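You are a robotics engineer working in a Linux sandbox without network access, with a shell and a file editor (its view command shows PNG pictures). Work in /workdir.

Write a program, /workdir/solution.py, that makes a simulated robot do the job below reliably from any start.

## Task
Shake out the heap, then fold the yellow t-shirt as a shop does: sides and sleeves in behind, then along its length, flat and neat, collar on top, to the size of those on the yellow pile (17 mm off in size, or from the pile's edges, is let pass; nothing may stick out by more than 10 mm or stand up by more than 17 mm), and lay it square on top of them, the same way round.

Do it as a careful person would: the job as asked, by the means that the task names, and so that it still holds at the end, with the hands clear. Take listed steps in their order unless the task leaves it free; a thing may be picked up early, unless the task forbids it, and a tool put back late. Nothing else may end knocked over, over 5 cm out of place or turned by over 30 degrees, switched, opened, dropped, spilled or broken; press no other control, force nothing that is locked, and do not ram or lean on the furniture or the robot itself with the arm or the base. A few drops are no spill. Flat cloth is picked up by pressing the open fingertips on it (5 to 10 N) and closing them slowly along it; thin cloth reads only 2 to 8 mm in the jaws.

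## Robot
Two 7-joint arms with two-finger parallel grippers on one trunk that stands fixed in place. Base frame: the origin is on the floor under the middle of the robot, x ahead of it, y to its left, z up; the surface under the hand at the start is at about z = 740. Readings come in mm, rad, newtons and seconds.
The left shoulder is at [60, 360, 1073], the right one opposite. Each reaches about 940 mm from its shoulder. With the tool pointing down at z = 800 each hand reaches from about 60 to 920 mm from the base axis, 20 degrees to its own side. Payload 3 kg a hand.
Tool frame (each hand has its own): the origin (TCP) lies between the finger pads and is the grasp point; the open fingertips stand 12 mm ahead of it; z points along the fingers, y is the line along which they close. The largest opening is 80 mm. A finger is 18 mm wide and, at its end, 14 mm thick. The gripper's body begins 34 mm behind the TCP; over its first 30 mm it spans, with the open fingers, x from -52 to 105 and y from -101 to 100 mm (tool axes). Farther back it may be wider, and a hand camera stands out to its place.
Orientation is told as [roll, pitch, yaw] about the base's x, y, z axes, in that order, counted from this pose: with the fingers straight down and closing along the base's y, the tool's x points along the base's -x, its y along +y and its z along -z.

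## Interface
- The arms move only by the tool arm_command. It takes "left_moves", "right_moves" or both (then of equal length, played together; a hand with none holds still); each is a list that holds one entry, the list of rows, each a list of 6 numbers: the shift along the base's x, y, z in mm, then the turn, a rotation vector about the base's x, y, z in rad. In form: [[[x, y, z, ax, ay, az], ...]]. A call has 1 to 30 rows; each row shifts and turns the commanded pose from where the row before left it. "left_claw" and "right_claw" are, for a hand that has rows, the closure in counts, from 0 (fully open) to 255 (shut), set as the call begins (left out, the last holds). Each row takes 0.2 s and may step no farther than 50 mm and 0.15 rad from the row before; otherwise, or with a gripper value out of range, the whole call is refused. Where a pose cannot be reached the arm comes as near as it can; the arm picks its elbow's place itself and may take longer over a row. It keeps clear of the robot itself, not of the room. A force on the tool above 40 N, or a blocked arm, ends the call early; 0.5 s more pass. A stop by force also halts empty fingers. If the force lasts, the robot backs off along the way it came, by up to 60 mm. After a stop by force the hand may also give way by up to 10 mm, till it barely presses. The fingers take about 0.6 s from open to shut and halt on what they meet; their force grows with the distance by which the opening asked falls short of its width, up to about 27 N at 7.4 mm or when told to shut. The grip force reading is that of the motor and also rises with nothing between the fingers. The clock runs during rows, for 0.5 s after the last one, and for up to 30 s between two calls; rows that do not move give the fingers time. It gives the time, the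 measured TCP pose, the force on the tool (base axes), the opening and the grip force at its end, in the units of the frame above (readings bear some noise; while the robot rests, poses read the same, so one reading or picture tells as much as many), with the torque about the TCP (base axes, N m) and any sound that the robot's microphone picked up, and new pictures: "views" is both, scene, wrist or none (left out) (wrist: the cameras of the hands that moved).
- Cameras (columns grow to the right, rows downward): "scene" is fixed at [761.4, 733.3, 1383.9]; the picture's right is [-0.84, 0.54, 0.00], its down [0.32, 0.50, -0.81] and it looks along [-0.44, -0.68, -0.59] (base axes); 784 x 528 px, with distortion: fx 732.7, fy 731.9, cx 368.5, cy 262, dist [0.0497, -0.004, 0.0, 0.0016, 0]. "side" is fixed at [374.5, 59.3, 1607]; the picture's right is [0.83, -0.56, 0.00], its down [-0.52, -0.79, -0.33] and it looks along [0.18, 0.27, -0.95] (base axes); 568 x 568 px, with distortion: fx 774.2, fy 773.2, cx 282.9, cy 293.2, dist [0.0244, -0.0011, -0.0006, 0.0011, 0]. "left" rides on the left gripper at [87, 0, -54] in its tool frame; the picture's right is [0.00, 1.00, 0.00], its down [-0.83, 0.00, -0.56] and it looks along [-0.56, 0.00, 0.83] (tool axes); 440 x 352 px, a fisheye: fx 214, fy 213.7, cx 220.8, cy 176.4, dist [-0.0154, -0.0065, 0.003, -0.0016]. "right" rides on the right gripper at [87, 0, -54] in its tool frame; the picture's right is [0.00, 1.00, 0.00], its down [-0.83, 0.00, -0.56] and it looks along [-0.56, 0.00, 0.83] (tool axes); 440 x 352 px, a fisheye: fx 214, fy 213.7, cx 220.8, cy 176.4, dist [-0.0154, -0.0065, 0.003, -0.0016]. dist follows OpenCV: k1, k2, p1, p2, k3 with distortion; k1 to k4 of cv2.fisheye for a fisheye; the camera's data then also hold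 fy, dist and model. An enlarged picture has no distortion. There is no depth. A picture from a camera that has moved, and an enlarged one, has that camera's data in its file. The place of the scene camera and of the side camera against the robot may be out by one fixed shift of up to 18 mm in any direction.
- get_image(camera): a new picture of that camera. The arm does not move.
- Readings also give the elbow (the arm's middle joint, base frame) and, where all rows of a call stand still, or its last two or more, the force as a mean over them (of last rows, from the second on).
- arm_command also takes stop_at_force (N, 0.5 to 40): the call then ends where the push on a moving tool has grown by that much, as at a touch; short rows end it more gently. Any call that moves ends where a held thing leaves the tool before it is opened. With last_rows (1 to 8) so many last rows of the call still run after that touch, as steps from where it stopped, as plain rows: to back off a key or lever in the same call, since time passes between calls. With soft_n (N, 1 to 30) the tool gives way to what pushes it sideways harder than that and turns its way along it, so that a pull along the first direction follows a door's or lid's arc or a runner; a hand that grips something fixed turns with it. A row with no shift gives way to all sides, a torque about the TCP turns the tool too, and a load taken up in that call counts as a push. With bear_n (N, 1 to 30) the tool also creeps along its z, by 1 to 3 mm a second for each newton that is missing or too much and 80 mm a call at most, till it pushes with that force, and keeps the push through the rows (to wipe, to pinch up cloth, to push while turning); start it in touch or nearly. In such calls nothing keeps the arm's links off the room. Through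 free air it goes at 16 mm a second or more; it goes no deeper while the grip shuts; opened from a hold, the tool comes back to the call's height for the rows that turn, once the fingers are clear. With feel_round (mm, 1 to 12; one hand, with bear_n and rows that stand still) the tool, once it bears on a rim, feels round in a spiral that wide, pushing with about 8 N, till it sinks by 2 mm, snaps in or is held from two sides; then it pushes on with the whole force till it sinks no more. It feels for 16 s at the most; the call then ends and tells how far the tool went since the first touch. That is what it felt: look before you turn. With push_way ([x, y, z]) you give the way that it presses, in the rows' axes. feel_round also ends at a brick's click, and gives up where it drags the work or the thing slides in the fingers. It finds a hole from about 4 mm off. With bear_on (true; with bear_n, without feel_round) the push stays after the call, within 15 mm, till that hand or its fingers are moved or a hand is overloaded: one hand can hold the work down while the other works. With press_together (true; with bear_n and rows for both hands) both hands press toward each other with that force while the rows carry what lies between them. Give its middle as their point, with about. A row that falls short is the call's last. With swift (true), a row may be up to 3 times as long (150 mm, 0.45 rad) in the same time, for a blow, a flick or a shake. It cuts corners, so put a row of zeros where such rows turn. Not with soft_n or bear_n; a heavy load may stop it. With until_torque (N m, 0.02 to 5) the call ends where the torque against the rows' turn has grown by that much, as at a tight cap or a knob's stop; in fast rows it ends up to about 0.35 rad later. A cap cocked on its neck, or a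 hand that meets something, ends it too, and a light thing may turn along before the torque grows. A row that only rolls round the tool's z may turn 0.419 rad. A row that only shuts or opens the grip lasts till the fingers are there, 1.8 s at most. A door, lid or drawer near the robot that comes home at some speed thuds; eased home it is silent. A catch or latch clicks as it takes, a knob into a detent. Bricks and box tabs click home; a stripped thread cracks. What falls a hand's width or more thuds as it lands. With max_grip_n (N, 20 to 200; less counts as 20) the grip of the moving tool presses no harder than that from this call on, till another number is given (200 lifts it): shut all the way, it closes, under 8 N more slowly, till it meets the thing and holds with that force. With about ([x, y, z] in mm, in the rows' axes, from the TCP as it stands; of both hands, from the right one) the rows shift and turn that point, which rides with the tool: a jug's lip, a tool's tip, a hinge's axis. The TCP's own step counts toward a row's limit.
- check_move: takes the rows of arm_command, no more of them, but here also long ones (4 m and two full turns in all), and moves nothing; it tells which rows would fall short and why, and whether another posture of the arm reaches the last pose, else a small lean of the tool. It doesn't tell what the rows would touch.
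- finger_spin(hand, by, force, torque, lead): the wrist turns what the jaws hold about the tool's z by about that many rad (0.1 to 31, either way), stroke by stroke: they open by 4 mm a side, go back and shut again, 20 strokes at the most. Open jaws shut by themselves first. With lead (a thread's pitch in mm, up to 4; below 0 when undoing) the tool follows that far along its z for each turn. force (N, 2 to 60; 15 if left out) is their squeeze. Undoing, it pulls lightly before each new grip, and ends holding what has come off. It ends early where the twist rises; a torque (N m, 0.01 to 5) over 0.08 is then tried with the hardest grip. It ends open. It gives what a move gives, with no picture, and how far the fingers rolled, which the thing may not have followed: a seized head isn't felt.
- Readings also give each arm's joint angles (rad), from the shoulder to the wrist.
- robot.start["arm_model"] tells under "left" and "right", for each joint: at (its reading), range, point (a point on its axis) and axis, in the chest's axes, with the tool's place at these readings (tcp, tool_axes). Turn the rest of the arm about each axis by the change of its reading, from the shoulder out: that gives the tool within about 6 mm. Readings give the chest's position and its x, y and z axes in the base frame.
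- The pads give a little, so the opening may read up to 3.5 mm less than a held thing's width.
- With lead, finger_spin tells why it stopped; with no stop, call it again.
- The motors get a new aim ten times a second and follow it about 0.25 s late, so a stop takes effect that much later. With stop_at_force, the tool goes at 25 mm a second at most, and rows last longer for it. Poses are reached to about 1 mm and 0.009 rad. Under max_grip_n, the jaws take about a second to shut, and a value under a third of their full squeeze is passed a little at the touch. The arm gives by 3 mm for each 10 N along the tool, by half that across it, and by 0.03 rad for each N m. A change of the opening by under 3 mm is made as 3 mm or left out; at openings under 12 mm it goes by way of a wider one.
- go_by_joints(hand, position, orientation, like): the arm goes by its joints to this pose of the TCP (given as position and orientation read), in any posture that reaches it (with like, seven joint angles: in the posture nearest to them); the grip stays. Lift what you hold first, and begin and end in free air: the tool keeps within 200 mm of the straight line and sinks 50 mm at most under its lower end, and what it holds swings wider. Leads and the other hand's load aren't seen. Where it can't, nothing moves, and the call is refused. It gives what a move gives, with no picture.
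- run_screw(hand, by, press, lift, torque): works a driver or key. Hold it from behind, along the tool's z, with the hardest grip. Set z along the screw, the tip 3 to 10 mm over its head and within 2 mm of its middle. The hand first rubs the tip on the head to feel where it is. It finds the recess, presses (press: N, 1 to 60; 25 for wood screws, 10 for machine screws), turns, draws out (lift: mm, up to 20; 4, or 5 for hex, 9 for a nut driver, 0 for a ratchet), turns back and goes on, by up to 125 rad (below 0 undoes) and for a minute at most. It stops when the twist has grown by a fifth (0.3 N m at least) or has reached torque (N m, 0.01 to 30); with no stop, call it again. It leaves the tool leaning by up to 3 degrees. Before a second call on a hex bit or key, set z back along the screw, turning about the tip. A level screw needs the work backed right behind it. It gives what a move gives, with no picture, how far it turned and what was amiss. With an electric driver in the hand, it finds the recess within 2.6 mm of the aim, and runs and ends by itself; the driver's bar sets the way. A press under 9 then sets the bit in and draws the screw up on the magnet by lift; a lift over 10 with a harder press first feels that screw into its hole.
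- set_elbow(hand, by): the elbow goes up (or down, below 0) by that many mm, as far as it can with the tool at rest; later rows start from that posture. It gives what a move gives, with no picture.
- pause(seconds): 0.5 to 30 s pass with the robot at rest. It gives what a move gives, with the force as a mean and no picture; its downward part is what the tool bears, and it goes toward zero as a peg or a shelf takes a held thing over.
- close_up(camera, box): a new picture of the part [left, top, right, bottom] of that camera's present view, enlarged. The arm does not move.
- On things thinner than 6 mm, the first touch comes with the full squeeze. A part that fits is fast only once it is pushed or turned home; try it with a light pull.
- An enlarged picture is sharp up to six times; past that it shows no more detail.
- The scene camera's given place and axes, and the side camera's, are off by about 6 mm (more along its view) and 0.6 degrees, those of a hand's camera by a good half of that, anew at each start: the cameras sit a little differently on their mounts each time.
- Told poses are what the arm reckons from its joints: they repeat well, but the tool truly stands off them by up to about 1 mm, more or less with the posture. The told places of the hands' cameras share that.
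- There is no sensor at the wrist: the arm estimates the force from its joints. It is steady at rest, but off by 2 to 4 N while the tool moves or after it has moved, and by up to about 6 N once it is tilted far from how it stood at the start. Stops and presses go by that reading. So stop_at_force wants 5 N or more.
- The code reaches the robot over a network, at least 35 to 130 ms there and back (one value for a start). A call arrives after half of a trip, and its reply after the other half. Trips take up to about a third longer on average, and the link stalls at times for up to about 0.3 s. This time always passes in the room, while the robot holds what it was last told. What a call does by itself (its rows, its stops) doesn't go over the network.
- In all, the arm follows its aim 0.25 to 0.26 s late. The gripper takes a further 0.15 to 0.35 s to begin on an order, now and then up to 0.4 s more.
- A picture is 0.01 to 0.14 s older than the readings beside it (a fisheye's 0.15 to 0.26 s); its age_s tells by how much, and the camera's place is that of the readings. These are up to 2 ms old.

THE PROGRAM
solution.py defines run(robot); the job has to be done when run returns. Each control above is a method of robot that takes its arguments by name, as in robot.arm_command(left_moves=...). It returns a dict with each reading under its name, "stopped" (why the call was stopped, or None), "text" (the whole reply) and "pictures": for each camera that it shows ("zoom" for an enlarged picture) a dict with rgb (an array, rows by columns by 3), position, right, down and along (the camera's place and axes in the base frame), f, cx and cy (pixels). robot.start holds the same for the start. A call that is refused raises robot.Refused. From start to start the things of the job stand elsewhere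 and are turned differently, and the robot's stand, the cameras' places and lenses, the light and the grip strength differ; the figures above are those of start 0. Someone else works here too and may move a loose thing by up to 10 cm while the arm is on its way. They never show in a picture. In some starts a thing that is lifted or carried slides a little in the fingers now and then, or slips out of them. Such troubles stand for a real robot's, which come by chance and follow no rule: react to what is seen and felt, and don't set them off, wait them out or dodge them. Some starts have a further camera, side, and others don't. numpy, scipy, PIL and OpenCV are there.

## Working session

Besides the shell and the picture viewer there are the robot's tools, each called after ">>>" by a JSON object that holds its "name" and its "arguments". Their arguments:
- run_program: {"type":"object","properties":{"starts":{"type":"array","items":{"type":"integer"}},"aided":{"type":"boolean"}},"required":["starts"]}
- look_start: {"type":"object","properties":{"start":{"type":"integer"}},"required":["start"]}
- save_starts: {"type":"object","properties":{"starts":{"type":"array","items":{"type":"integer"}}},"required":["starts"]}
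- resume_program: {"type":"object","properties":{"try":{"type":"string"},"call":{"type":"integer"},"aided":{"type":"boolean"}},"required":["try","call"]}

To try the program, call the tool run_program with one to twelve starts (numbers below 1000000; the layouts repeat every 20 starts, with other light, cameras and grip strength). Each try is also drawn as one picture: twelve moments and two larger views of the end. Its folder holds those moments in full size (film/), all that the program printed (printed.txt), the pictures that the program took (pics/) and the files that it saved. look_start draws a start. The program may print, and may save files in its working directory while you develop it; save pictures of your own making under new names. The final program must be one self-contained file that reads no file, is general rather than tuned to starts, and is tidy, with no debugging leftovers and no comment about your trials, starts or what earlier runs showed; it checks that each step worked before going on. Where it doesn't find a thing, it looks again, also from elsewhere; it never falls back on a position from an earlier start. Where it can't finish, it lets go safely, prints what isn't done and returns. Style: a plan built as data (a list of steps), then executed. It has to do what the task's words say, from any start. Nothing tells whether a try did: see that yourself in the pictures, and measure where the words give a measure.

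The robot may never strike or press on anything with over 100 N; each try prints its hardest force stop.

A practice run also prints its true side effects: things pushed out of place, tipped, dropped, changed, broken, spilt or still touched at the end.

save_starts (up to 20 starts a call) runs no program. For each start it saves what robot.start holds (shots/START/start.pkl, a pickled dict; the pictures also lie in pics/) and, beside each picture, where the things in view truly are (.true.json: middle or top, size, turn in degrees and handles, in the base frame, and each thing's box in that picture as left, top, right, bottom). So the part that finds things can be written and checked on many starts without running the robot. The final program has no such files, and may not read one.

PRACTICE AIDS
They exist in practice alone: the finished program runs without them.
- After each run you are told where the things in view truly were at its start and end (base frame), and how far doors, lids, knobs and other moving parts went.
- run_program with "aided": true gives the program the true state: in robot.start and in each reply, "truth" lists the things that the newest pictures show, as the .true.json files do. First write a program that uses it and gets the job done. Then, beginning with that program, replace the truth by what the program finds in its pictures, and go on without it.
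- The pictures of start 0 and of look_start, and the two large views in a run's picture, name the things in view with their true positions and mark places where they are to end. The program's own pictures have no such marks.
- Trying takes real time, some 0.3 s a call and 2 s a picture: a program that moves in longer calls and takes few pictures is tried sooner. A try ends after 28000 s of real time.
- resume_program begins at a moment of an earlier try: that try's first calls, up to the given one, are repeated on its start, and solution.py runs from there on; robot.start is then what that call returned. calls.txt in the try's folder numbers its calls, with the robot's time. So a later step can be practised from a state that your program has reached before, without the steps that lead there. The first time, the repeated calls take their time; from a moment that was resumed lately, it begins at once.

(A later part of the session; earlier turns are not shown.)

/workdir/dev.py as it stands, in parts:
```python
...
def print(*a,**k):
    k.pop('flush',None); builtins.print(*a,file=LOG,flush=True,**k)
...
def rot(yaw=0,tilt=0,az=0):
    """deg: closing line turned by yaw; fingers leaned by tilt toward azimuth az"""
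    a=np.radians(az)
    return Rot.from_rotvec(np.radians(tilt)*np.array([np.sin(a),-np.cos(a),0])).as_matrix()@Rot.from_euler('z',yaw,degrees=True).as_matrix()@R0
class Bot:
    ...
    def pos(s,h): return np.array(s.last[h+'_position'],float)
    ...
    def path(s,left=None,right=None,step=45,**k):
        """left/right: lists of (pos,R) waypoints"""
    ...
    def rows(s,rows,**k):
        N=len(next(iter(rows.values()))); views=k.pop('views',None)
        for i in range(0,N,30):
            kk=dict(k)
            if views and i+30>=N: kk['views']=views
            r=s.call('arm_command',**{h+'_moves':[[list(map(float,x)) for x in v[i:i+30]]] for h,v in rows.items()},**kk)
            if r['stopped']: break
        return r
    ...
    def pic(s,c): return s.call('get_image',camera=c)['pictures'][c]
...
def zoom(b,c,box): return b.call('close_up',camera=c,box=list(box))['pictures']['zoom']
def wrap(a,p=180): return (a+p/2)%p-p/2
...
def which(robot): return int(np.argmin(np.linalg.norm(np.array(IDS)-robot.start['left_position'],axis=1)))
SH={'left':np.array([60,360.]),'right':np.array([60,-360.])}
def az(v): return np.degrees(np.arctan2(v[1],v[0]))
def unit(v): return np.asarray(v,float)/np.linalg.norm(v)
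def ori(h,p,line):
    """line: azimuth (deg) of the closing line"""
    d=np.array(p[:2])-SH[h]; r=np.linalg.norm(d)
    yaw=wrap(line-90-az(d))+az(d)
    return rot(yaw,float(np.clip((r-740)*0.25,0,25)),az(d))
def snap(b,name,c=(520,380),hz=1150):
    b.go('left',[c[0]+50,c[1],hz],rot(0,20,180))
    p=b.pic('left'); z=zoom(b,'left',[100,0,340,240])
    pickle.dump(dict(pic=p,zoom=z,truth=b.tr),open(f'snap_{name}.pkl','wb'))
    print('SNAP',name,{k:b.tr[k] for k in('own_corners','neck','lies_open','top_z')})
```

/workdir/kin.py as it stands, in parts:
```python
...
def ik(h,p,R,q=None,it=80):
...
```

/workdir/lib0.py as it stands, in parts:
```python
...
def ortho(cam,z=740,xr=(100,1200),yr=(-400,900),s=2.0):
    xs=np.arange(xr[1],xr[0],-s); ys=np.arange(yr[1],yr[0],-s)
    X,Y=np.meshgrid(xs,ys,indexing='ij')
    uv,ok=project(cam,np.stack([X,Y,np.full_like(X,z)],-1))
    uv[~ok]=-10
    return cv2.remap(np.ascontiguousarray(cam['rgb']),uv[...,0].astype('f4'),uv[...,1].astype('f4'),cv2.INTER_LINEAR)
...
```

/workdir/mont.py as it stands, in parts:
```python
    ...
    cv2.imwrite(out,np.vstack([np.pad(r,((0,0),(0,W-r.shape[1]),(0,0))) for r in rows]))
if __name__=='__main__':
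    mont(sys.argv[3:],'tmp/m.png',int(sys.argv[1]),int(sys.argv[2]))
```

```bash
cd /workdir; ls . runs; cat > snaps.py <<'EOF'
import sys,glob,pickle,cv2,numpy as np
from lib0 import *
def tile(f,xr=(230,830),yr=(30,730),s=1.6):
    d=pickle.load(open(f,'rb')); a=ortho(d['pic'],745,xr,yr,s); z=ortho(d['zoom'],745,xr,yr,s)
    m=cv2.erode((z.sum(2)>0).astype('u1'),np.ones((5,5)))>0; a[m]=z[m]
    a=a[:,:,::-1].copy(); t=d['truth']
    for i,p in enumerate(t['own_corners']+[t['neck']]):
        q=(int((yr[1]-p[1])/s),int((xr[1]-p[0])/s)); cv2.circle(a,q,3,(0,0,255),-1); cv2.putText(a,'hHsSn'[i],(q[0]+4,q[1]),0,0.5,(255,255,255),1)
    cv2.putText(a,f[5:-4],(3,12),0,0.45,(255,255,255),1)
    return a
if __name__=='__main__':
    T=[tile(f) for f in sys.argv[2:]]; c=int(sys.argv[1])
    while len(T)%c: T.append(T[0]*0)
    cv2.imwrite('tmp/m.png',np.vstack([np.hstack(T[i:i+c]) for i in range(0,len(T),c)]))
EOF
python3 snaps.py 4 runs/005_start*/snap_1.pkl; cp tmp/m.png tmp/m1.png; python3 snaps.py 4 runs/005_start*/snap_2.pkl; cut -c1-230 runs/005_start3/log.txt; grep -h "stop=s" runs/005*/log.txt | cut -c1-200
```

```text
.:
dev.py
exp.py
kin.py
lib0.py
mont.py
pics
runs
shots
solution.py
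start0
tmp

runs:
002_start1
003_start0
004_start0
004_start3
004_start5
004_start6
005_start0
005_start1
005_start10
005_start17
005_start2
005_start3
005_start4
005_start5
005_start6
005_start7
005_start8
005_start9
[1 arm_command 1.4s] t=1.8 stop= | r [329.4, -150.2, 1049.3] [0.003, -0.003, 0.522] F[-0.3, 1.0, 0.1] o80.0 g0.1
[2 arm_command 6.0s] t=4.8 stop= | l [661.0, 387.4, 752.4] [0.001, 0.0, 0.991] F[0.4, 0.6, 2.1] o80.0 g0.0
[3 arm_command 28.4s] t=7.1 stop= | l [660.8, 387.4, 752.5] [0.003, 0.0, 0.991] F[0.5, 1.2, 1.4] o3.5 g42.9
[4 arm_command 45.8s] t=10.9 stop= | l [500.3, 300.1, 1289.7] [-0.007, 0.0, 0.0] F[0.6, 0.1, -0.5] o3.2 g43.3
[5 arm_command 14.3s] t=12.2 stop= | l [501.3, 300.5, 1289.3] [-0.007, 0.0, 0.0] F[1.0, 0.0, -0.2] o3.2 g43.2
[6 arm_command 46.2s] t=16.6 stop= | l [559.3, 599.6, 770.6] [-0.007, -0.004, 0.002] F[0.2, -1.1, 0.7] o3.5 g42.7
[7 arm_command 12.6s] t=18.5 stop= | l [559.6, 600.0, 899.5] [-0.005, -0.005, -0.003] F[0.1, 0.6, -0.7] o80.0 g0.1
[8 arm_command 2.6s] t=20.7 stop= | l [569.7, 380.9, 1149.4] [0.002, 0.352, 0.004] F[-1.7, 0.6, 0.5] o80.0 g0.1
[9 get_image 1.1s] t=20.7 stop=
[10 close_up 0.7s] t=20.7 stop=
SNAP 1 {'own_corners': [[509.0, 352.0, 750.0], [433.0, 178.0, 744.0], [362.0, 235.0, 746.0], [545.0, 589.0, 749.0]], 'neck': [462.0, 450.0, 742.0], 'lies_open': 0.42, 'top_z': 799.0}
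[11 arm_command 2.2s] t=23.4 stop= | l [544.1, 583.0, 951.0] [-0.002, 0.002, 1.269] F[-0.5, -0.6, 0.6] o80.0 g0.0
[12 arm_command 7.0s] t=26.9 stop= | r [367.8, 244.2, 754.1] [-0.007, -0.005, 0.92] F[-1.1, -0.8, 4.1] o80.0 g0.0
[13 arm_command 17.7s] t=29.0 stop= | r [368.8, 244.2, 754.3] [-0.005, -0.005, 0.918] F[-0.7, -1.0, 4.8] o3.7 g43.1
[14 arm_command 20.9s] t=31.2 stop=stopped in row 7 (left hand): the force on the tool passed its limit a | l [542.6, 584.1, 752.3] [-0.002, 0.0, 1.257] F[-0.5, -0.5, 1.1] o80.0 g0.1
[15 arm_command 21.5s] t=33.4 stop= | l [542.5, 584.0, 752.4] [0.0, -0.002, 1.255] F[-0.5, -0.6, 0.9] o5.8 g41.5
[16 arm_command 37.9s] t=36.9 stop= | l [519.8, 389.9, 1200.2] [0.0, -0.004, 1.253] F[0.5, 0.4, -0.5] o5.8 g42.0 | r [559.5, 9.3, 1199.3] [-0.003, -0.005, 0.92] F[-0.8, -0.6, 0.7] o3.5 g42.8
[17 arm_command 46.0s] t=41.8 stop= | l [331.2, 559.3, 780.6] [0.0, -0.002, 1.255] F[0.8, -1.2, -0.7] o5.8 g42.1 | r [331.7, 179.4, 780.6] [-0.005, -0.005, 0.918] F[-0.9, 0.6, -0.9] o3.5 g42.8
[18 arm_command 15.6s] t=44.9 stop= | l [329.9, 560.5, 899.5] [0.0, -0.003, 1.253] F[-0.2, -1.7, 0.0] o79.8 g0.0 | r [329.4, -99.2, 1000.4] [-0.005, -0.002, 0.916] F[-0.1, -0.1, 0.7] o79.8 g0.0
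[19 arm_command 2.0s] t=47.5 stop= | l [569.4, 379.7, 1150.6] [0.0, 0.349, 0.002] F[0.6, 0.1, 0.1] o79.8 g0.1
[20 get_image 1.6s] t=47.5 stop=
[21 close_up 0.7s] t=47.5 stop=
SNAP 2 {'own_corners': [[509.0, 522.0, 742.0], [646.0, 271.0, 751.0], [333.0, 161.0, 741.0], [329.0, 573.0, 748.0]], 'neck': [396.0, 402.0, 742.0], 'lies_open': 0.68, 'top_z': 773.0}
[3 arm_command 19.4s] t=6.5 stop=stopped in row 1 (left hand): the force on the tool passed its limit a | l [677.8, 175.8, 752.4] [0.0, 0.002, -0.797] F[-0.2, -0.5, 2.0] o7.8 g0.3
[15 arm_command 11.3s] t=33.1 stop=stopped in row 1 (left hand): the force on the tool passed its limit a | l [539.3, 583.9, 752.3] [0.002, -0.002, 1.272] F[-0.8, -0.2, 2.5] o39.7 g0.1
[3 arm_command 8.2s] t=7.1 stop=stopped in row 1 (left hand): the force on the tool passed its limit a | l [688.2, 363.7, 753.0] [0.0, -0.002, 0.724] F[-0.4, 0.6, 0.1] o75.2 g0.1
[12 arm_command 6.5s] t=26.4 stop=stopped in row 1 (left hand): the force on the tool passed its limit a | l [480.1, 205.7, 753.6] [0.002, 0.0, -1.829] F[-1.6, -0.6, -3.0] o53.8 g2.7
[14 arm_command 20.9s] t=31.2 stop=stopped in row 7 (left hand): the force on the tool passed its limit a | l [542.6, 584.1, 752.3] [-0.002, 0.0, 1.257] F[-0.5, -0.5, 1.1] o80.0 g0.1
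[3 arm_command 17.1s] t=8.8 stop=stopped in row 1 (left hand): the force on the tool passed its limit a | l [611.2, 141.5, 752.5] [0.0, 0.0, -1.358] F[0.3, 0.0, 1.3] o4.3 g25.2
[15 arm_command 9.6s] t=34.4 stop=stopped in row 1 (left hand): the force on the tool passed its limit a | l [576.9, 595.2, 752.8] [0.0, -0.002, 1.372] F[0.5, 0.1, -1.2] o59.0 g0.1
[13 arm_command 14.0s] t=31.0 stop=stopped in row 1 (right hand): the force on the tool passed its limit  | r [469.3, 219.9, 752.0] [0.002, 0.0, 1.367] F[-2.7, -1.0, 3.4] o3.5 g42.3
[15 arm_command 10.5s] t=34.1 stop=stopped in row 1 (left hand): the force on the tool passed its limit a | l [541.0, 586.7, 752.4] [0.0, -0.001, 1.393] F[0.5, -1.5, 1.4] o44.6 g4.2
```

View /workdir/tmp/m1.png

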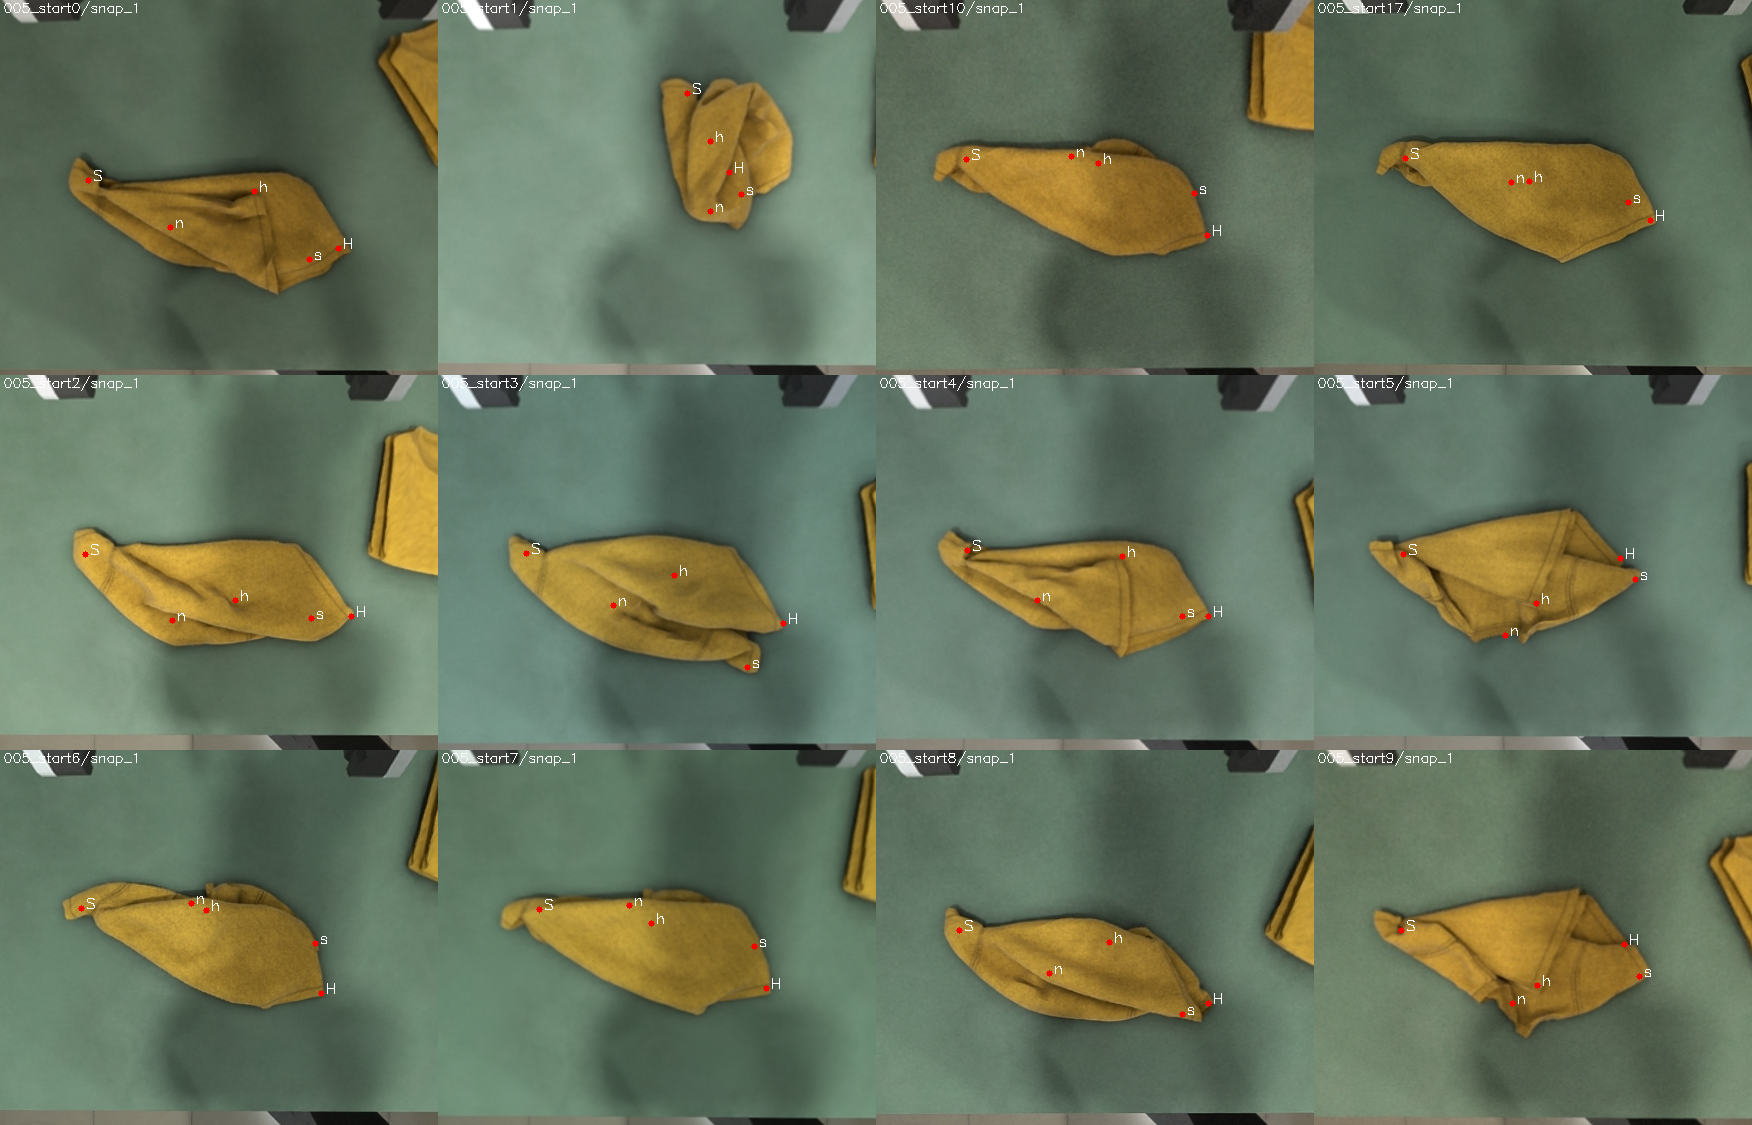

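View /workdir/tmp/m.png

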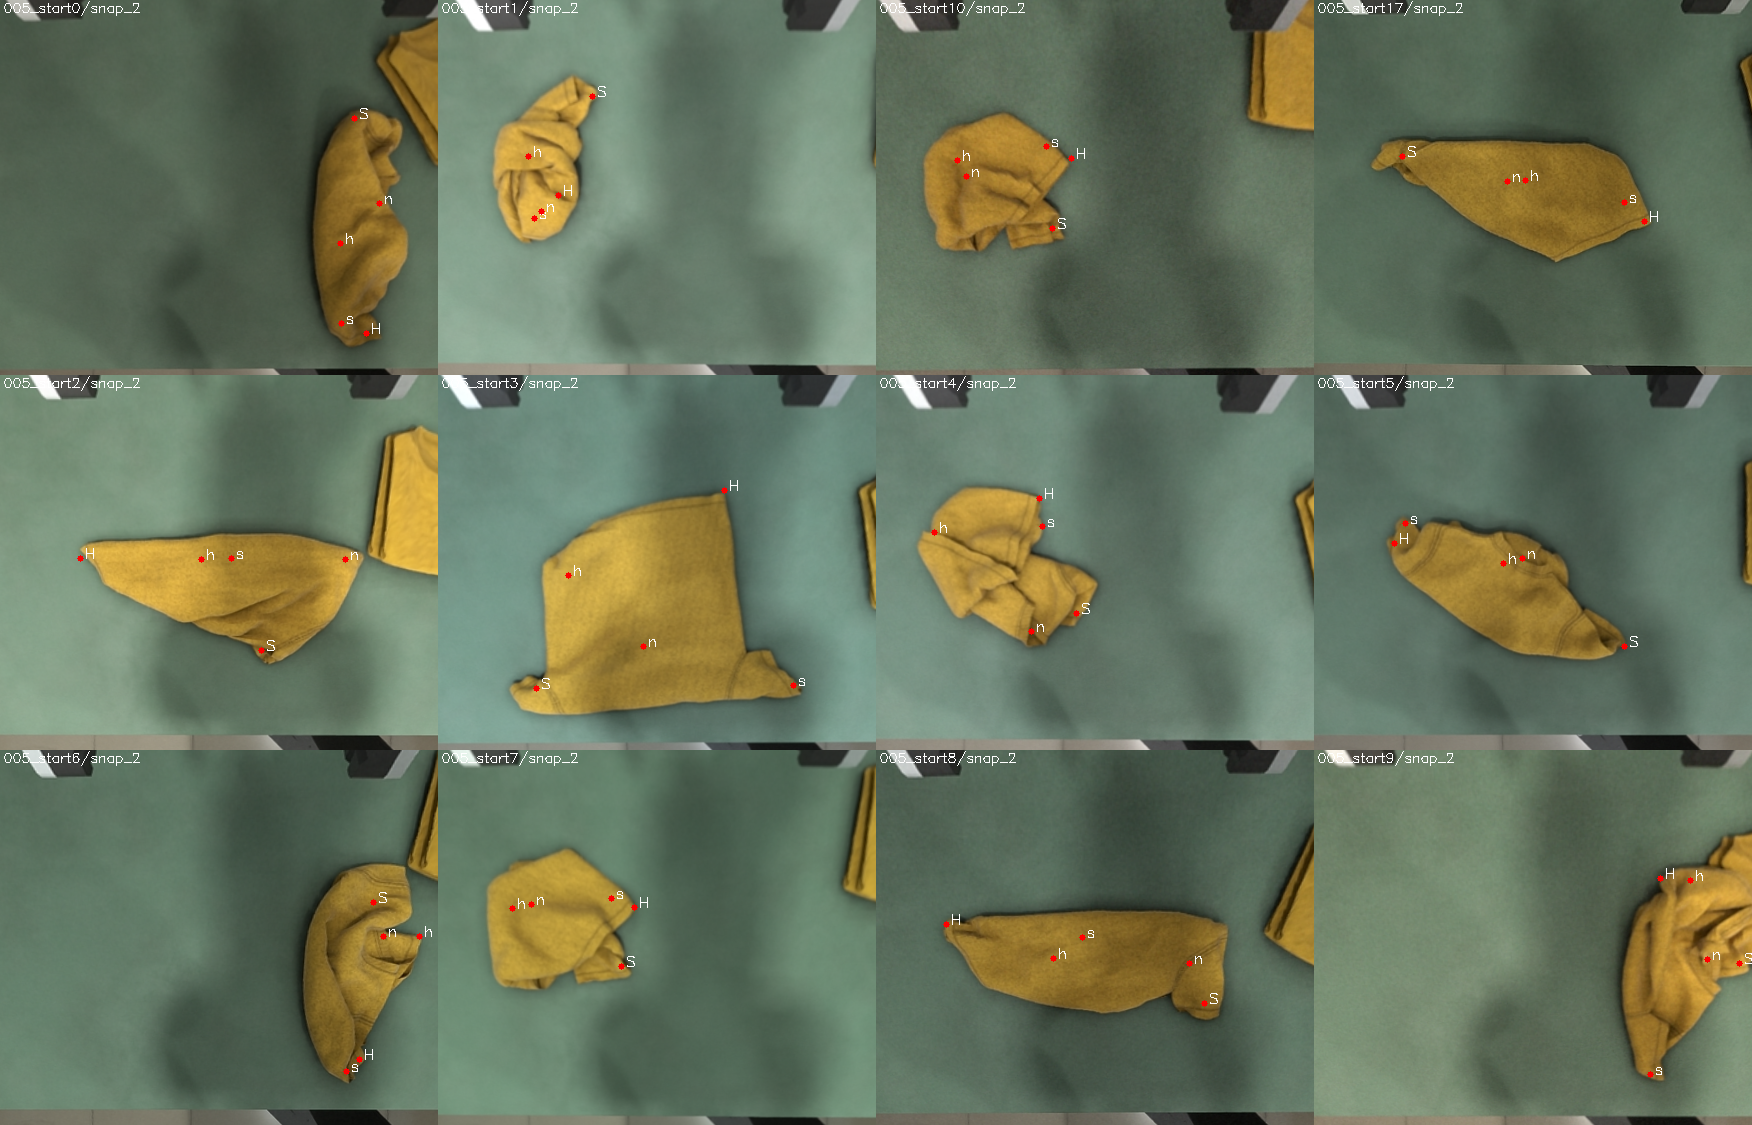

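```bash
cd /workdir; cat >> dev.py <<'EOF'
def resample(W,step,turn):
    """W: {hand:[(p,R),...]} with the present pose first -> rows"""
    n=len(next(iter(W.values()))); seg={h:[np.r_[w[i+1][0]-w[i][0],Rot.from_matrix(w[i+1][1]@w[i][1].T).as_rotvec()] for i in range(n-1)] for h,w in W.items()}
    cost=np.array([max(1e-6,*[max(np.linalg.norm(seg[h][i][:3])/step,np.linalg.norm(seg[h][i][3:])/turn) for h in W]) for i in range(n-1)])
    T=np.r_[0,np.cumsum(cost)]; N=max(1,int(np.ceil(T[-1]))); rows={}
    for h,w in W.items():
        P=[]
        for t in np.linspace(0,T[-1],N+1):
            i=min(np.searchsorted(T,t,side='right')-1,n-2); f=(t-T[i])/cost[i]
            P.append((w[i][0]+f*seg[h][i][:3],Rot.from_rotvec(f*seg[h][i][3:]).as_matrix()@w[i][1]))
        rows[h]=[np.r_[b[0]-a[0],Rot.from_matrix(b[1]@a[1].T).as_rotvec()].tolist() for a,b in zip(P,P[1:])]
    return rows
def plan(b,legs):
    """legs: list of (dict hand->[(p,R)...], step); corners between legs are kept"""
    cur={h:(b.pos(h),b.R(h)) for h in legs[0][0]}; rows={h:[] for h in cur}
    for way,step in legs:
        W={}
        for h,w in way.items():
            W[h]=[cur[h]]
            for p,R in w: W[h].append((np.array(p,float),W[h][-1][1] if R is None else R))
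            cur[h]=W[h][-1]
        for h,r in resample(W,step,0.14).items(): rows[h]+=r
    return rows
def counts(w): return int(round(255*(1-w/80)))
EOF
python3 -c "
from kin import *
q=None
for t in (0,30,60,90):
  for p in ([400,50,1000],[470,200,1000]):
    q,a,b=ik('right',p,rot(60,t,60),q); print(t,p,q.round(2),round(a,1),round(b,3))
for p in ([300,170,1150],[300,170,1250],[680,175,790],[600,170,790]):
  for t in (0,15):
    q,a,b=ik('right',p,rot(90,t,90)); print('R',t,p,q.round(2),round(a,1),round(b,3))
for p in ([300,485,1150],[300,485,1250],[270,550,752],[280,485,752],[290,400,752]):
  for y in (90,-90):
    q,a,b=ik('left',p,rot(y,0,90)); print('L',y,p,q.round(2),round(a,1),round(b,3))
"
```

```text
0 [400, 50, 1000] [ 0.77  0.04  0.11  2.22 -0.01  0.89 -0.16] 0.2 0.0
0 [470, 200, 1000] [ 0.83  0.51  0.13  1.53 -0.07  1.1  -0.07] 0.0 0.0
30 [400, 50, 1000] [ 0.78 -0.08  0.14  2.56  0.46  0.16 -0.56] 0.0 0.0
30 [470, 200, 1000] [ 0.81  0.34  0.14  2.01  0.06  0.28 -0.18] 0.2 0.001
60 [400, 50, 1000] [-0.63  0.29  1.42  2.74 -0.15 -0.56 -0.26] 9.8 0.087
60 [470, 200, 1000] [ 0.25  0.59  0.81  2.17  0.28 -0.53 -0.63] 0.0 0.0
90 [400, 50, 1000] [-0.89  1.71  1.35  2.73 -0.13 -0.56 -1.83] 38.4 0.26
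90 [470, 200, 1000] [-0.3   1.71  1.57  2.14 -0.07 -0.56 -1.85] 35.2 0.256
R 0 [300, 170, 1150] [ 0.91  0.06  0.24  1.79 -0.02  1.29 -0.41] 0.1 0.0
R 15 [300, 170, 1150] [ 0.94 -0.07  0.18  2.01  0.15  0.97 -0.53] 0.0 0.0
R 0 [300, 170, 1250] [ 0.92  0.09  0.24  1.5  -0.02  1.55 -0.41] 0.0 0.0
R 15 [300, 170, 1250] [ 0.94 -0.08  0.17  1.77  0.14  1.22 -0.5 ] 0.0 0.0
R 0 [680, 175, 790] [ 0.71  1.55  0.01  0.23 -0.01  1.35 -0.86] 14.8 0.005
R 15 [680, 175, 790] [ 0.53  1.25  0.29  0.88 -0.08  0.88 -0.92] 0.3 0.0
R 0 [600, 170, 790] [ 0.64  1.04  0.2   1.19 -0.21  0.93 -0.7 ] 0.0 0.0
R 15 [600, 170, 790] [ 0.51  0.97  0.3   1.41 -0.07  0.61 -0.85] 0.1 0.0
L 90 [300, 485, 1150] [-0.66 -0.96  0.13  2.65  0.11  1.45  0.97] 0.0 0.0
L -90 [300, 485, 1150] [-0.09 -0.99 -0.27  2.64 -0.23  1.48 -1.79] 0.0 0.0
L 90 [300, 485, 1250] [-0.69 -0.89  0.12  2.35  0.09  1.68  0.97] 0.0 0.0
L -90 [300, 485, 1250] [-0.04 -0.92 -0.25  2.35 -0.2   1.7  -1.78] 0.1 0.0
L 90 [270, 550, 752] [-0.74  0.3   0.01  3.    0.02 -0.15  0.82] 0.1 0.0
L -90 [270, 550, 752] [-0.76  0.3   0.06  2.99  0.12 -0.15 -2.39] 0.0 0.0
L 90 [280, 485, 752] [-0.86  0.35  0.53  3.02  0.78 -0.25  0.45] 0.0 0.0
L -90 [280, 485, 752] [-0.86  0.35  0.53  3.02  0.77 -0.25 -2.68] 0.0 0.0
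L 90 [290, 400, 752] [-0.81  0.49  0.85  3.    1.08 -0.41  0.49] 0.0 0.0
L -90 [290, 400, 752] [ 0.43  0.46 -0.81  3.02 -1.03 -0.38 -0.9 ] 0.1 0.0
```

```bash
cd /workdir; cat >> dev.py <<'EOF'
def project(cam, P):
    d=np.asarray(P,float)-np.asarray(cam['position'])
    x=d@np.asarray(cam['right']); y=d@np.asarray(cam['down']); z=d@np.asarray(cam['along'])
    f=cam['f']; fy=cam.get('fy',f); k=cam.get('dist')
    if cam.get('model')=='fisheye':
        r=np.hypot(x,y)+1e-9; th=np.arctan2(r,z); t2=th*th
        td=th*(1+t2*(k[0]+t2*(k[1]+t2*(k[2]+t2*k[3]))))
        u=x/r*td; v=y/r*td; ok=th<1.1
    else:
        ok=z>1; z=np.where(ok,z,1); u=x/z; v=y/z
    uv=np.stack([u*f+cam['cx'],v*fy+cam['cy']],-1); uv[~ok]=-10
    return uv
X0,Y0,S=200,-250,2.0
GX,GY=np.meshgrid(np.arange(X0,950,S),np.arange(Y0,850,S),indexing='ij')
def top(cam,z=745):
    uv=project(cam,np.stack([GX,GY,np.full_like(GX,z)],-1)).astype('f4')
    return cv2.remap(np.ascontiguousarray(cam['rgb']),uv[...,0],uv[...,1],cv2.INTER_LINEAR)
def yellow(im):
    f=cv2.GaussianBlur(im,(0,0),0.8).astype('f4')+4
    return ((f[...,0]-f[...,2])/(f[...,0]+f[...,2])>0.3)&(f[...,0]>f[...,1]*0.98)&(GX>243)&(GY>-200)
def outline(pic,pile):
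    m=yellow(top(pic)).astype('u1')
    m[np.hypot(GX-pile[0],GY-pile[1]+25)<150]=0
    m=cv2.morphologyEx(m,cv2.MORPH_OPEN,np.ones((3,3)))
    cs=cv2.findContours(m,cv2.RETR_EXTERNAL,cv2.CHAIN_APPROX_NONE)[0]
    cs=[c[:,0,::-1]*S+[X0,Y0] for c in cs if cv2.contourArea(c)>1500]
    return max(cs,key=lambda c:c[:,1].max())
def snap(b,name,c=(500,380),hz=1170):
    b.path(left=[([c[0]+70,c[1],hz],rot(0,20,180))],right=[([350,-150,1000],rot(30))])
    p=b.pic('left'); z=zoom(b,'left',[100,0,340,240])
    pickle.dump(dict(pic=p,zoom=z,truth=b.tr),open(f'snap_{name}.pkl','wb'))
    print('SNAP',name,{k:b.tr[k] for k in('own_corners','neck','lies_open','top_z')})
    return p
def tipdir(C,p,r=45):
    return unit(p-C[np.linalg.norm(C-p,axis=1)<r].mean(0))
def pinch(b,G,mode,w=56):
    """G: hand->(xy,R)"""
    hs=list(G); op={h+'_claw':counts(w) for h in hs}
    b.rows(plan(b,[({h:[([*p,860],R)] for h,(p,R) in G.items()},48),({h:[([*p,770],R)] for h,(p,R) in G.items()},45),({h:[([*p,756 if mode else 754.2],R)] for h,(p,R) in G.items()},8)]),**op)
    cl={h+'_claw':255 for h in hs}
    if mode:
        b.rows({h:[[0]*6]*3 for h in hs},bear_n=6)
        b.rows({h:[[0]*6]*1 for h in hs},bear_n=6,**cl)
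    else: b.rows({h:[[0]*6] for h in hs},**cl)
def Rz(a): return Rot.from_euler('z',a,degrees=True).as_matrix()
EOF
cat > exp.py <<'EOF'
def hang_lay(b,p,A=(470,200),B=(520,610)):
    R=b.R('left')
    b.rows(plan(b,[({'left':[([*p,900],None),([480,280,1290],R)]},48)]))
    b.rows({'left':[[0,0,-100,0,0,0],[0,0,100,0,0,0]]*2},swift=True)
    A=np.array(A);B=np.array(B)
    b.rows(plan(b,[({'left':[([*A,1190],None),([*(A+(B-A)*.25),1030],None),([*(A+(B-A)*.65),850],None),([*B,765],None)]},48)]))
    b.path(left=[([*B,765],None),([*B,860],None)],left_claw=0)
def two(b,pl,pr,mode,L,y0=380,Dmax=None):
    a=az(pl-pr); turn=wrap(90-a,360); D=np.linalg.norm(pl-pr)
    G={'left':(pl,rot(-90-turn)),'right':(pr,rot(90-turn))}
    if -90-turn-az(pl-SH['left'])<-190: G['left']=(pl,rot(90-turn))
    pinch(b,G,mode)
    Rl=Rz(turn)@G['left'][1]; Rr=Rz(turn)@G['right'][1]
    def at(x,z,D,t=0): return {'left':([x,y0+D/2,z],Rl),'right':([x,y0-D/2,z],Rot.from_euler('x',t,degrees=True).as_matrix()@Rr)}
    def way(*A): return {h:[x[h] for x in A] for h in G}
    W={'left':[([*pl,860],None)],'right':[([*pr,860],None)]}
    c0=(pl+pr)/2
    for f in (.25,.5,.75,1):
        c=c0+(np.array([380,y0])-c0)*f; u=np.array([np.cos(np.radians(a+turn*f)),np.sin(np.radians(a+turn*f))]); z=860+340*min(1,f*1.4)
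        W['left'].append(([*(c+u*(D-20*f)/2),z],Rz(turn*f)@G['left'][1])); W['right'].append(([*(c-u*(D-20*f)/2),z],Rz(turn*f)@G['right'][1]))
    b.rows(plan(b,[(W,48)]))
    n=int(((Dmax or D+70)-D+20)/10)
    b.rows({'left':[[0,5,0,0,0,0]]*n,'right':[[0,-5,0,0,0,0]]*n},stop_at_force=6)
    D2=np.linalg.norm(b.pos('left')-b.pos('right')); print('stretch',D,D2); D=D2-12
    b.rows({'left':[[0,-6,0,0,0,0]]+[[70,0,60,0,0,0],[-70,0,-60,0,0,0]]*2,'right':[[0,6,0,0,0,0]]+[[70,0,60,0,0,0],[-70,0,-60,0,0,0]]*2},swift=True)
    x1=280+L
    b.rows(plan(b,[(way(at(240,740+L+40,D)),48),(way(at(300,740+L-30,D),at(300+.3*L,740+.6*L,D),at(x1-60,830,D,10),at(x1,795,D,12)),40)]))
    b.rows({h:[[0]*6,[5,0,40,0,0,0],[0,0,40,0,0,0]] for h in G},left_claw=0,right_claw=0)
def run(robot):
    b=Bot(robot); n=which(robot); mode=n%2
    pile=[o for o in robot.start['truth'] if o['name']!='yellow t-shirt'][0]['centre']
    C=outline(snap(b,'0'),pile); c=C.mean(0)
    tip=C[np.argmax(np.linalg.norm(C-c,axis=1))]; d=tipdir(C,tip); p=tip-15*d
    pinch(b,{'left':(p,ori('left',p,az(d)+90))},mode)
    hang_lay(b,p)
    C=outline(snap(b,'1'),pile)
    a=C[np.argmax(C[:,1])]; e=C[np.argmax(np.linalg.norm(C-a,axis=1))]; a=C[np.argmax(np.linalg.norm(C-e,axis=1))]
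    two(b,a-15*tipdir(C,a),e-13*tipdir(C,e),mode,340,410)
    C=outline(snap(b,'2'),pile)
    for k in '34':
        O=np.array(b.tr['own_corners'])[:,:2]
        if max(O[0][0],O[1][0])<430 and np.linalg.norm(O[0]-O[1])>200:
            i,j=(0,1) if O[0][1]>O[1][1] else (1,0); c=C.mean(0)
            two(b,O[i]+18*unit(c-O[i]),O[j]+18*unit(c-O[j]),mode,420,335,330); print('HEM')
            snap(b,k); break
        elif k=='3':
            a=C[np.argmax(C[:,1]+.5*C[:,0])]; e=C[np.argmin(C[:,0])]
            two(b,a-15*tipdir(C,a),e-13*tipdir(C,e),mode,350,400)
            C=outline(snap(b,k),pile)
EOF
cat dev.py exp.py > solution.py; python3 -c "
import pickle,dev
exec(open('exp.py').read(),dev.__dict__)
d=pickle.load(open('runs/005_start3/snap_1.pkl','rb')); C=dev.outline(d['pic'],[570,-40]); print(C.shape,C.min(0),C.max(0))
print(type(pickle.load(open('shots/0/start.pkl','rb')).get('truth')))
"; sed -i "s/pile=\[o for o in robot.start\['truth'\] if/T=robot.start['truth']; T=T if isinstance(T,list) else T['things']\n    pile=[o for o in T if/" exp.py; cat dev.py exp.py > solution.py
```

```text
(510, 2) [356. 186.] [568. 612.]
<class 'NoneType'>
```

>>> {"name": "run_program", "arguments": {"starts": [0,1,2,3,4,5,6,7,8,9,10,17], "aided": true}}

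```text
start 0: the program ran to its end; ended at 69 s after 32 calls; force stops 0; side effects: none; picture: runs/006_start0/film.png
truly, at the start (base frame, mm): yellow t-shirt middle [595.0, 261.0, 767.0], its own corners (two of the hem, then the upper outer ends) [[605.0, 256.0, 741.0], [572.0, 305.0, 741.0], [550.0, 339.0, 742.0], [645.0, 184.0, 741.0]], the middle of its top edge [599.0, 369.0, 743.0], 25% lying open; folded yellow t-shirt middle [695.0, 14.0, 771.0], turned -60.0 degrees
truly, at the end (base frame, mm): yellow t-shirt middle [520.0, 324.0, 745.0], its own corners (two of the hem, then the upper outer ends) [[713.0, 498.0, 756.0], [673.0, 187.0, 762.0], [414.0, 85.0, 753.0], [444.0, 533.0, 741.0]], the middle of its top edge [318.0, 318.0, 742.0], 88% lying open; folded yellow t-shirt middle [695.0, 14.0, 771.0], turned -60.0 degrees

start 1: the program ran to its end; ended at 110 s after 46 calls; force stops 2, the hardest at 40 N; side effects: none; picture: runs/006_start1/film.png
truly, at the start (base frame, mm): yellow t-shirt middle [599.0, 285.0, 767.0], its own corners (two of the hem, then the upper outer ends) [[604.0, 294.0, 741.0], [554.0, 263.0, 741.0], [519.0, 244.0, 742.0], [679.0, 331.0, 741.0]], the middle of its top edge [492.0, 294.0, 743.0], 24% lying open; folded yellow t-shirt middle [657.0, -64.0, 771.0], turned -93.0 degrees; folded yellow t-shirt middle [667.0, -64.0, 750.0], turned -96.0 degrees
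truly, at the end (base frame, mm): yellow t-shirt middle [534.0, 358.0, 746.0], its own corners (two of the hem, then the upper outer ends) [[687.0, 165.0, 750.0], [708.0, 463.0, 749.0], [439.0, 520.0, 742.0], [424.0, 208.0, 741.0]], the middle of its top edge [347.0, 378.0, 743.0], 81% lying open; folded yellow t-shirt middle [657.0, -64.0, 771.0], turned -93.0 degrees; folded yellow t-shirt middle [667.0, -64.0, 750.0], turned -96.0 degrees

start 2: the program ran to its end; ended at 76 s after 32 calls; force stops 0; side effects: none; picture: runs/006_start2/film.png
truly, at the start (base frame, mm): yellow t-shirt middle [601.0, 281.0, 767.0], its own corners (two of the hem, then the upper outer ends) [[608.0, 289.0, 741.0], [552.0, 271.0, 741.0], [514.0, 259.0, 742.0], [689.0, 308.0, 741.0]], the middle of its top edge [499.0, 314.0, 743.0], 24% lying open; folded yellow t-shirt middle [620.0, 41.0, 771.0], turned -99.0 degrees; folded yellow t-shirt middle [630.0, 37.0, 750.0], turned -101.0 degrees
truly, at the end (base frame, mm): yellow t-shirt middle [571.0, 392.0, 747.0], its own corners (two of the hem, then the upper outer ends) [[434.0, 595.0, 754.0], [354.0, 293.0, 756.0], [599.0, 145.0, 765.0], [629.0, 570.0, 750.0]], the middle of its top edge [559.0, 379.0, 746.0], 67% lying open; folded yellow t-shirt middle [620.0, 41.0, 771.0], turned -99.0 degrees; folded yellow t-shirt middle [630.0, 37.0, 750.0], turned -101.0 degrees

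start 3: the program ran to its end; ended at 70 s after 35 calls; force stops 1, the hardest at 40 N; side effects: none; picture: runs/006_start3/film.png
truly, at the start (base frame, mm): yellow t-shirt middle [596.0, 288.0, 767.0], its own corners (two of the hem, then the upper outer ends) [[599.0, 298.0, 741.0], [558.0, 255.0, 741.0], [530.0, 227.0, 742.0], [661.0, 353.0, 741.0]], the middle of its top edge [490.0, 268.0, 743.0], 25% lying open; folded yellow t-shirt middle [568.0, -47.0, 771.0], turned -83.0 degrees; folded yellow t-shirt middle [580.0, -38.0, 750.0], turned -86.0 degrees
truly, at the end (base frame, mm): yellow t-shirt middle [438.0, 213.0, 764.0], its own corners (two of the hem, then the upper outer ends) [[480.0, 153.0, 741.0], [359.0, 117.0, 745.0], [629.0, 167.0, 741.0], [359.0, 229.0, 741.0]], the middle of its top edge [414.0, 154.0, 774.0], 24% lying open; folded yellow t-shirt middle [568.0, -47.0, 771.0], turned -83.0 degrees; folded yellow t-shirt middle [580.0, -38.0, 750.0], turned -86.0 degrees

start 4: the program ran to its end; ended at 73 s after 32 calls; force stops 0; side effects: none; picture: runs/006_start4/film.png
truly, at the start (base frame, mm): yellow t-shirt middle [586.0, 258.0, 767.0], its own corners (two of the hem, then the upper outer ends) [[592.0, 249.0, 741.0], [590.0, 308.0, 741.0], [590.0, 348.0, 742.0], [587.0, 166.0, 741.0]], the middle of its top edge [647.0, 347.0, 743.0], 24% lying open; folded yellow t-shirt middle [569.0, -55.0, 771.0], turned -77.0 degrees; folded yellow t-shirt middle [579.0, -43.0, 750.0], turned -79.0 degrees
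truly, at the end (base frame, mm): yellow t-shirt middle [607.0, 411.0, 754.0], its own corners (two of the hem, then the upper outer ends) [[434.0, 449.0, 752.0], [596.0, 226.0, 742.0], [623.0, 237.0, 749.0], [639.0, 608.0, 754.0]], the middle of its top edge [654.0, 411.0, 743.0], 41% lying open; folded yellow t-shirt middle [569.0, -55.0, 771.0], turned -77.0 degrees; folded yellow t-shirt middle [579.0, -43.0, 750.0], turned -79.0 degrees

start 5: the program ran to its end; ended at 78 s after 35 calls; force stops 1, the hardest at 40 N; side effects: none; picture: runs/006_start5/film.png
truly, at the start (base frame, mm): yellow t-shirt middle [593.0, 267.0, 768.0], its own corners (two of the hem, then the upper outer ends) [[643.0, 226.0, 742.0], [651.0, 317.0, 742.0], [634.0, 354.0, 741.0], [600.0, 174.0, 741.0]], the middle of its top edge [510.0, 327.0, 742.0], 20% lying open; folded yellow t-shirt middle [593.0, -59.0, 771.0], turned -90.0 degrees; folded yellow t-shirt middle [603.0, -56.0, 750.0], turned -93.0 degrees
truly, at the end (base frame, mm): yellow t-shirt middle [572.0, 377.0, 758.0], its own corners (two of the hem, then the upper outer ends) [[443.0, 366.0, 747.0], [480.0, 281.0, 741.0], [487.0, 529.0, 743.0], [582.0, 290.0, 785.0]], the middle of its top edge [591.0, 513.0, 758.0], 34% lying open; folded yellow t-shirt middle [593.0, -59.0, 771.0], turned -90.0 degrees; folded yellow t-shirt middle [603.0, -56.0, 750.0], turned -93.0 degrees

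start 6: the program ran to its end; ended at 73 s after 32 calls; force stops 0; side effects: none; picture: runs/006_start6/film.png
truly, at the start (base frame, mm): yellow t-shirt middle [582.0, 265.0, 768.0], its own corners (two of the hem, then the upper outer ends) [[574.0, 200.0, 742.0], [656.0, 242.0, 742.0], [678.0, 276.0, 741.0], [508.0, 208.0, 741.0]], the middle of its top edge [588.0, 367.0, 742.0], 20% lying open; folded yellow t-shirt middle [712.0, -33.0, 771.0], turned -105.0 degrees; folded yellow t-shirt middle [721.0, -33.0, 750.0], turned -107.0 degrees
truly, at the end (base frame, mm): yellow t-shirt middle [594.0, 435.0, 751.0], its own corners (two of the hem, then the upper outer ends) [[629.0, 217.0, 742.0], [646.0, 242.0, 766.0], [536.0, 503.0, 741.0], [437.0, 462.0, 749.0]], the middle of its top edge [606.0, 629.0, 755.0], 38% lying open; folded yellow t-shirt middle [712.0, -33.0, 771.0], turned -105.0 degrees

start 7: the program ran to its end; ended at 69 s after 35 calls; force stops 1, the hardest at 40 N; side effects: none; picture: runs/006_start7/film.png
truly, at the start (base frame, mm): yellow t-shirt middle [575.0, 272.0, 768.0], its own corners (two of the hem, then the upper outer ends) [[513.0, 249.0, 742.0], [589.0, 197.0, 742.0], [629.0, 193.0, 741.0], [490.0, 312.0, 741.0]], the middle of its top edge [667.0, 315.0, 742.0], 20% lying open; folded yellow t-shirt middle [689.0, -18.0, 771.0], turned -100.0 degrees; folded yellow t-shirt middle [699.0, -21.0, 750.0], turned -103.0 degrees
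truly, at the end (base frame, mm): yellow t-shirt middle [437.0, 593.0, 754.0], its own corners (two of the hem, then the upper outer ends) [[226.0, 610.0, 709.0], [245.0, 542.0, 750.0], [499.0, 613.0, 741.0], [371.0, 654.0, 741.0]], the middle of its top edge [616.0, 615.0, 750.0], 35% lying open; folded yellow t-shirt middle [689.0, -18.0, 771.0], turned -100.0 degrees; folded yellow t-shirt middle [699.0, -21.0, 750.0], turned -103.0 degrees

start 8: the program ran to its end; ended at 104 s after 42 calls; force stops 0; side effects: none; picture: runs/006_start8/film.png
truly, at the start (base frame, mm): yellow t-shirt middle [602.0, 277.0, 767.0], its own corners (two of the hem, then the upper outer ends) [[611.0, 283.0, 741.0], [552.0, 278.0, 741.0], [512.0, 276.0, 742.0], [694.0, 283.0, 741.0]], the middle of its top edge [510.0, 333.0, 743.0], 24% lying open; folded yellow t-shirt middle [582.0, -11.0, 771.0], turned -115.0 degrees; folded yellow t-shirt middle [591.0, -6.0, 750.0], turned -118.0 degrees
truly, at the end (base frame, mm): yellow t-shirt middle [523.0, 329.0, 746.0], its own corners (two of the hem, then the upper outer ends) [[707.0, 510.0, 754.0], [679.0, 189.0, 753.0], [474.0, 126.0, 741.0], [452.0, 515.0, 741.0]], the middle of its top edge [322.0, 313.0, 742.0], 85% lying open; folded yellow t-shirt middle [582.0, -11.0, 771.0], turned -115.0 degrees; folded yellow t-shirt middle [591.0, -6.0, 750.0], turned -118.0 degrees

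start 9: the program ran to its end; ended at 90 s after 35 calls; force stops 1, the hardest at 40 N; side effects: none; picture: runs/006_start9/film.png
truly, at the start (base frame, mm): yellow t-shirt middle [583.0, 286.0, 768.0], its own corners (two of the hem, then the upper outer ends) [[567.0, 349.0, 742.0], [507.0, 280.0, 742.0], [499.0, 240.0, 741.0], [632.0, 365.0, 741.0]], the middle of its top edge [616.0, 189.0, 742.0], 20% lying open; folded yellow t-shirt middle [607.0, -16.0, 771.0], turned -64.0 degrees; folded yellow t-shirt middle [614.0, -10.0, 750.0], turned -66.0 degrees
truly, at the end (base frame, mm): yellow t-shirt middle [580.0, 476.0, 750.0], its own corners (two of the hem, then the upper outer ends) [[629.0, 237.0, 751.0], [421.0, 350.0, 745.0], [475.0, 614.0, 754.0], [513.0, 421.0, 741.0]], the middle of its top edge [649.0, 633.0, 742.0], 49% lying open; folded yellow t-shirt middle [607.0, -16.0, 771.0], turned -64.0 degrees; folded yellow t-shirt middle [614.0, -10.0, 750.0], turned -66.0 degrees

start 10: the program ran to its end; ended at 71 s after 32 calls; force stops 0; side effects: none; picture: runs/006_start10/film.png
truly, at the start (base frame, mm): yellow t-shirt middle [577.0, 268.0, 768.0], its own corners (two of the hem, then the upper outer ends) [[531.0, 221.0, 742.0], [622.0, 205.0, 742.0], [660.0, 219.0, 741.0], [483.0, 268.0, 741.0]], the middle of its top edge [643.0, 346.0, 742.0], 20% lying open; folded yellow t-shirt middle [737.0, 36.0, 771.0], turned -93.0 degrees; folded yellow t-shirt middle [747.0, 36.0, 750.0], turned -96.0 degrees
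truly, at the end (base frame, mm): yellow t-shirt middle [593.0, 413.0, 751.0], its own corners (two of the hem, then the upper outer ends) [[633.0, 173.0, 742.0], [631.0, 217.0, 769.0], [522.0, 519.0, 741.0], [445.0, 419.0, 741.0]], the middle of its top edge [616.0, 608.0, 742.0], 41% lying open

start 17: the program ran to its end; ended at 73 s after 35 calls; force stops 1, the hardest at 40 N; side effects: none; picture: runs/006_start17/film.png
truly, at the start (base frame, mm): yellow t-shirt middle [576.0, 269.0, 768.0], its own corners (two of the hem, then the upper outer ends) [[527.0, 225.0, 742.0], [616.0, 203.0, 742.0], [655.0, 214.0, 741.0], [483.0, 275.0, 741.0]], the middle of its top edge [648.0, 342.0, 742.0], 20% lying open; folded yellow t-shirt middle [654.0, -49.0, 771.0], turned -77.0 degrees; folded yellow t-shirt middle [665.0, -37.0, 750.0], turned -80.0 degrees
truly, at the end (base frame, mm): yellow t-shirt middle [600.0, 407.0, 750.0], its own corners (two of the hem, then the upper outer ends) [[654.0, 195.0, 742.0], [668.0, 194.0, 754.0], [539.0, 488.0, 741.0], [438.0, 424.0, 746.0]], the middle of its top edge [612.0, 611.0, 742.0], 45% lying open; folded yellow t-shirt middle [654.0, -49.0, 771.0], turned -77.0 degrees; folded yellow t-shirt middle [665.0, -37.0, 750.0], turned -80.0 degrees
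```

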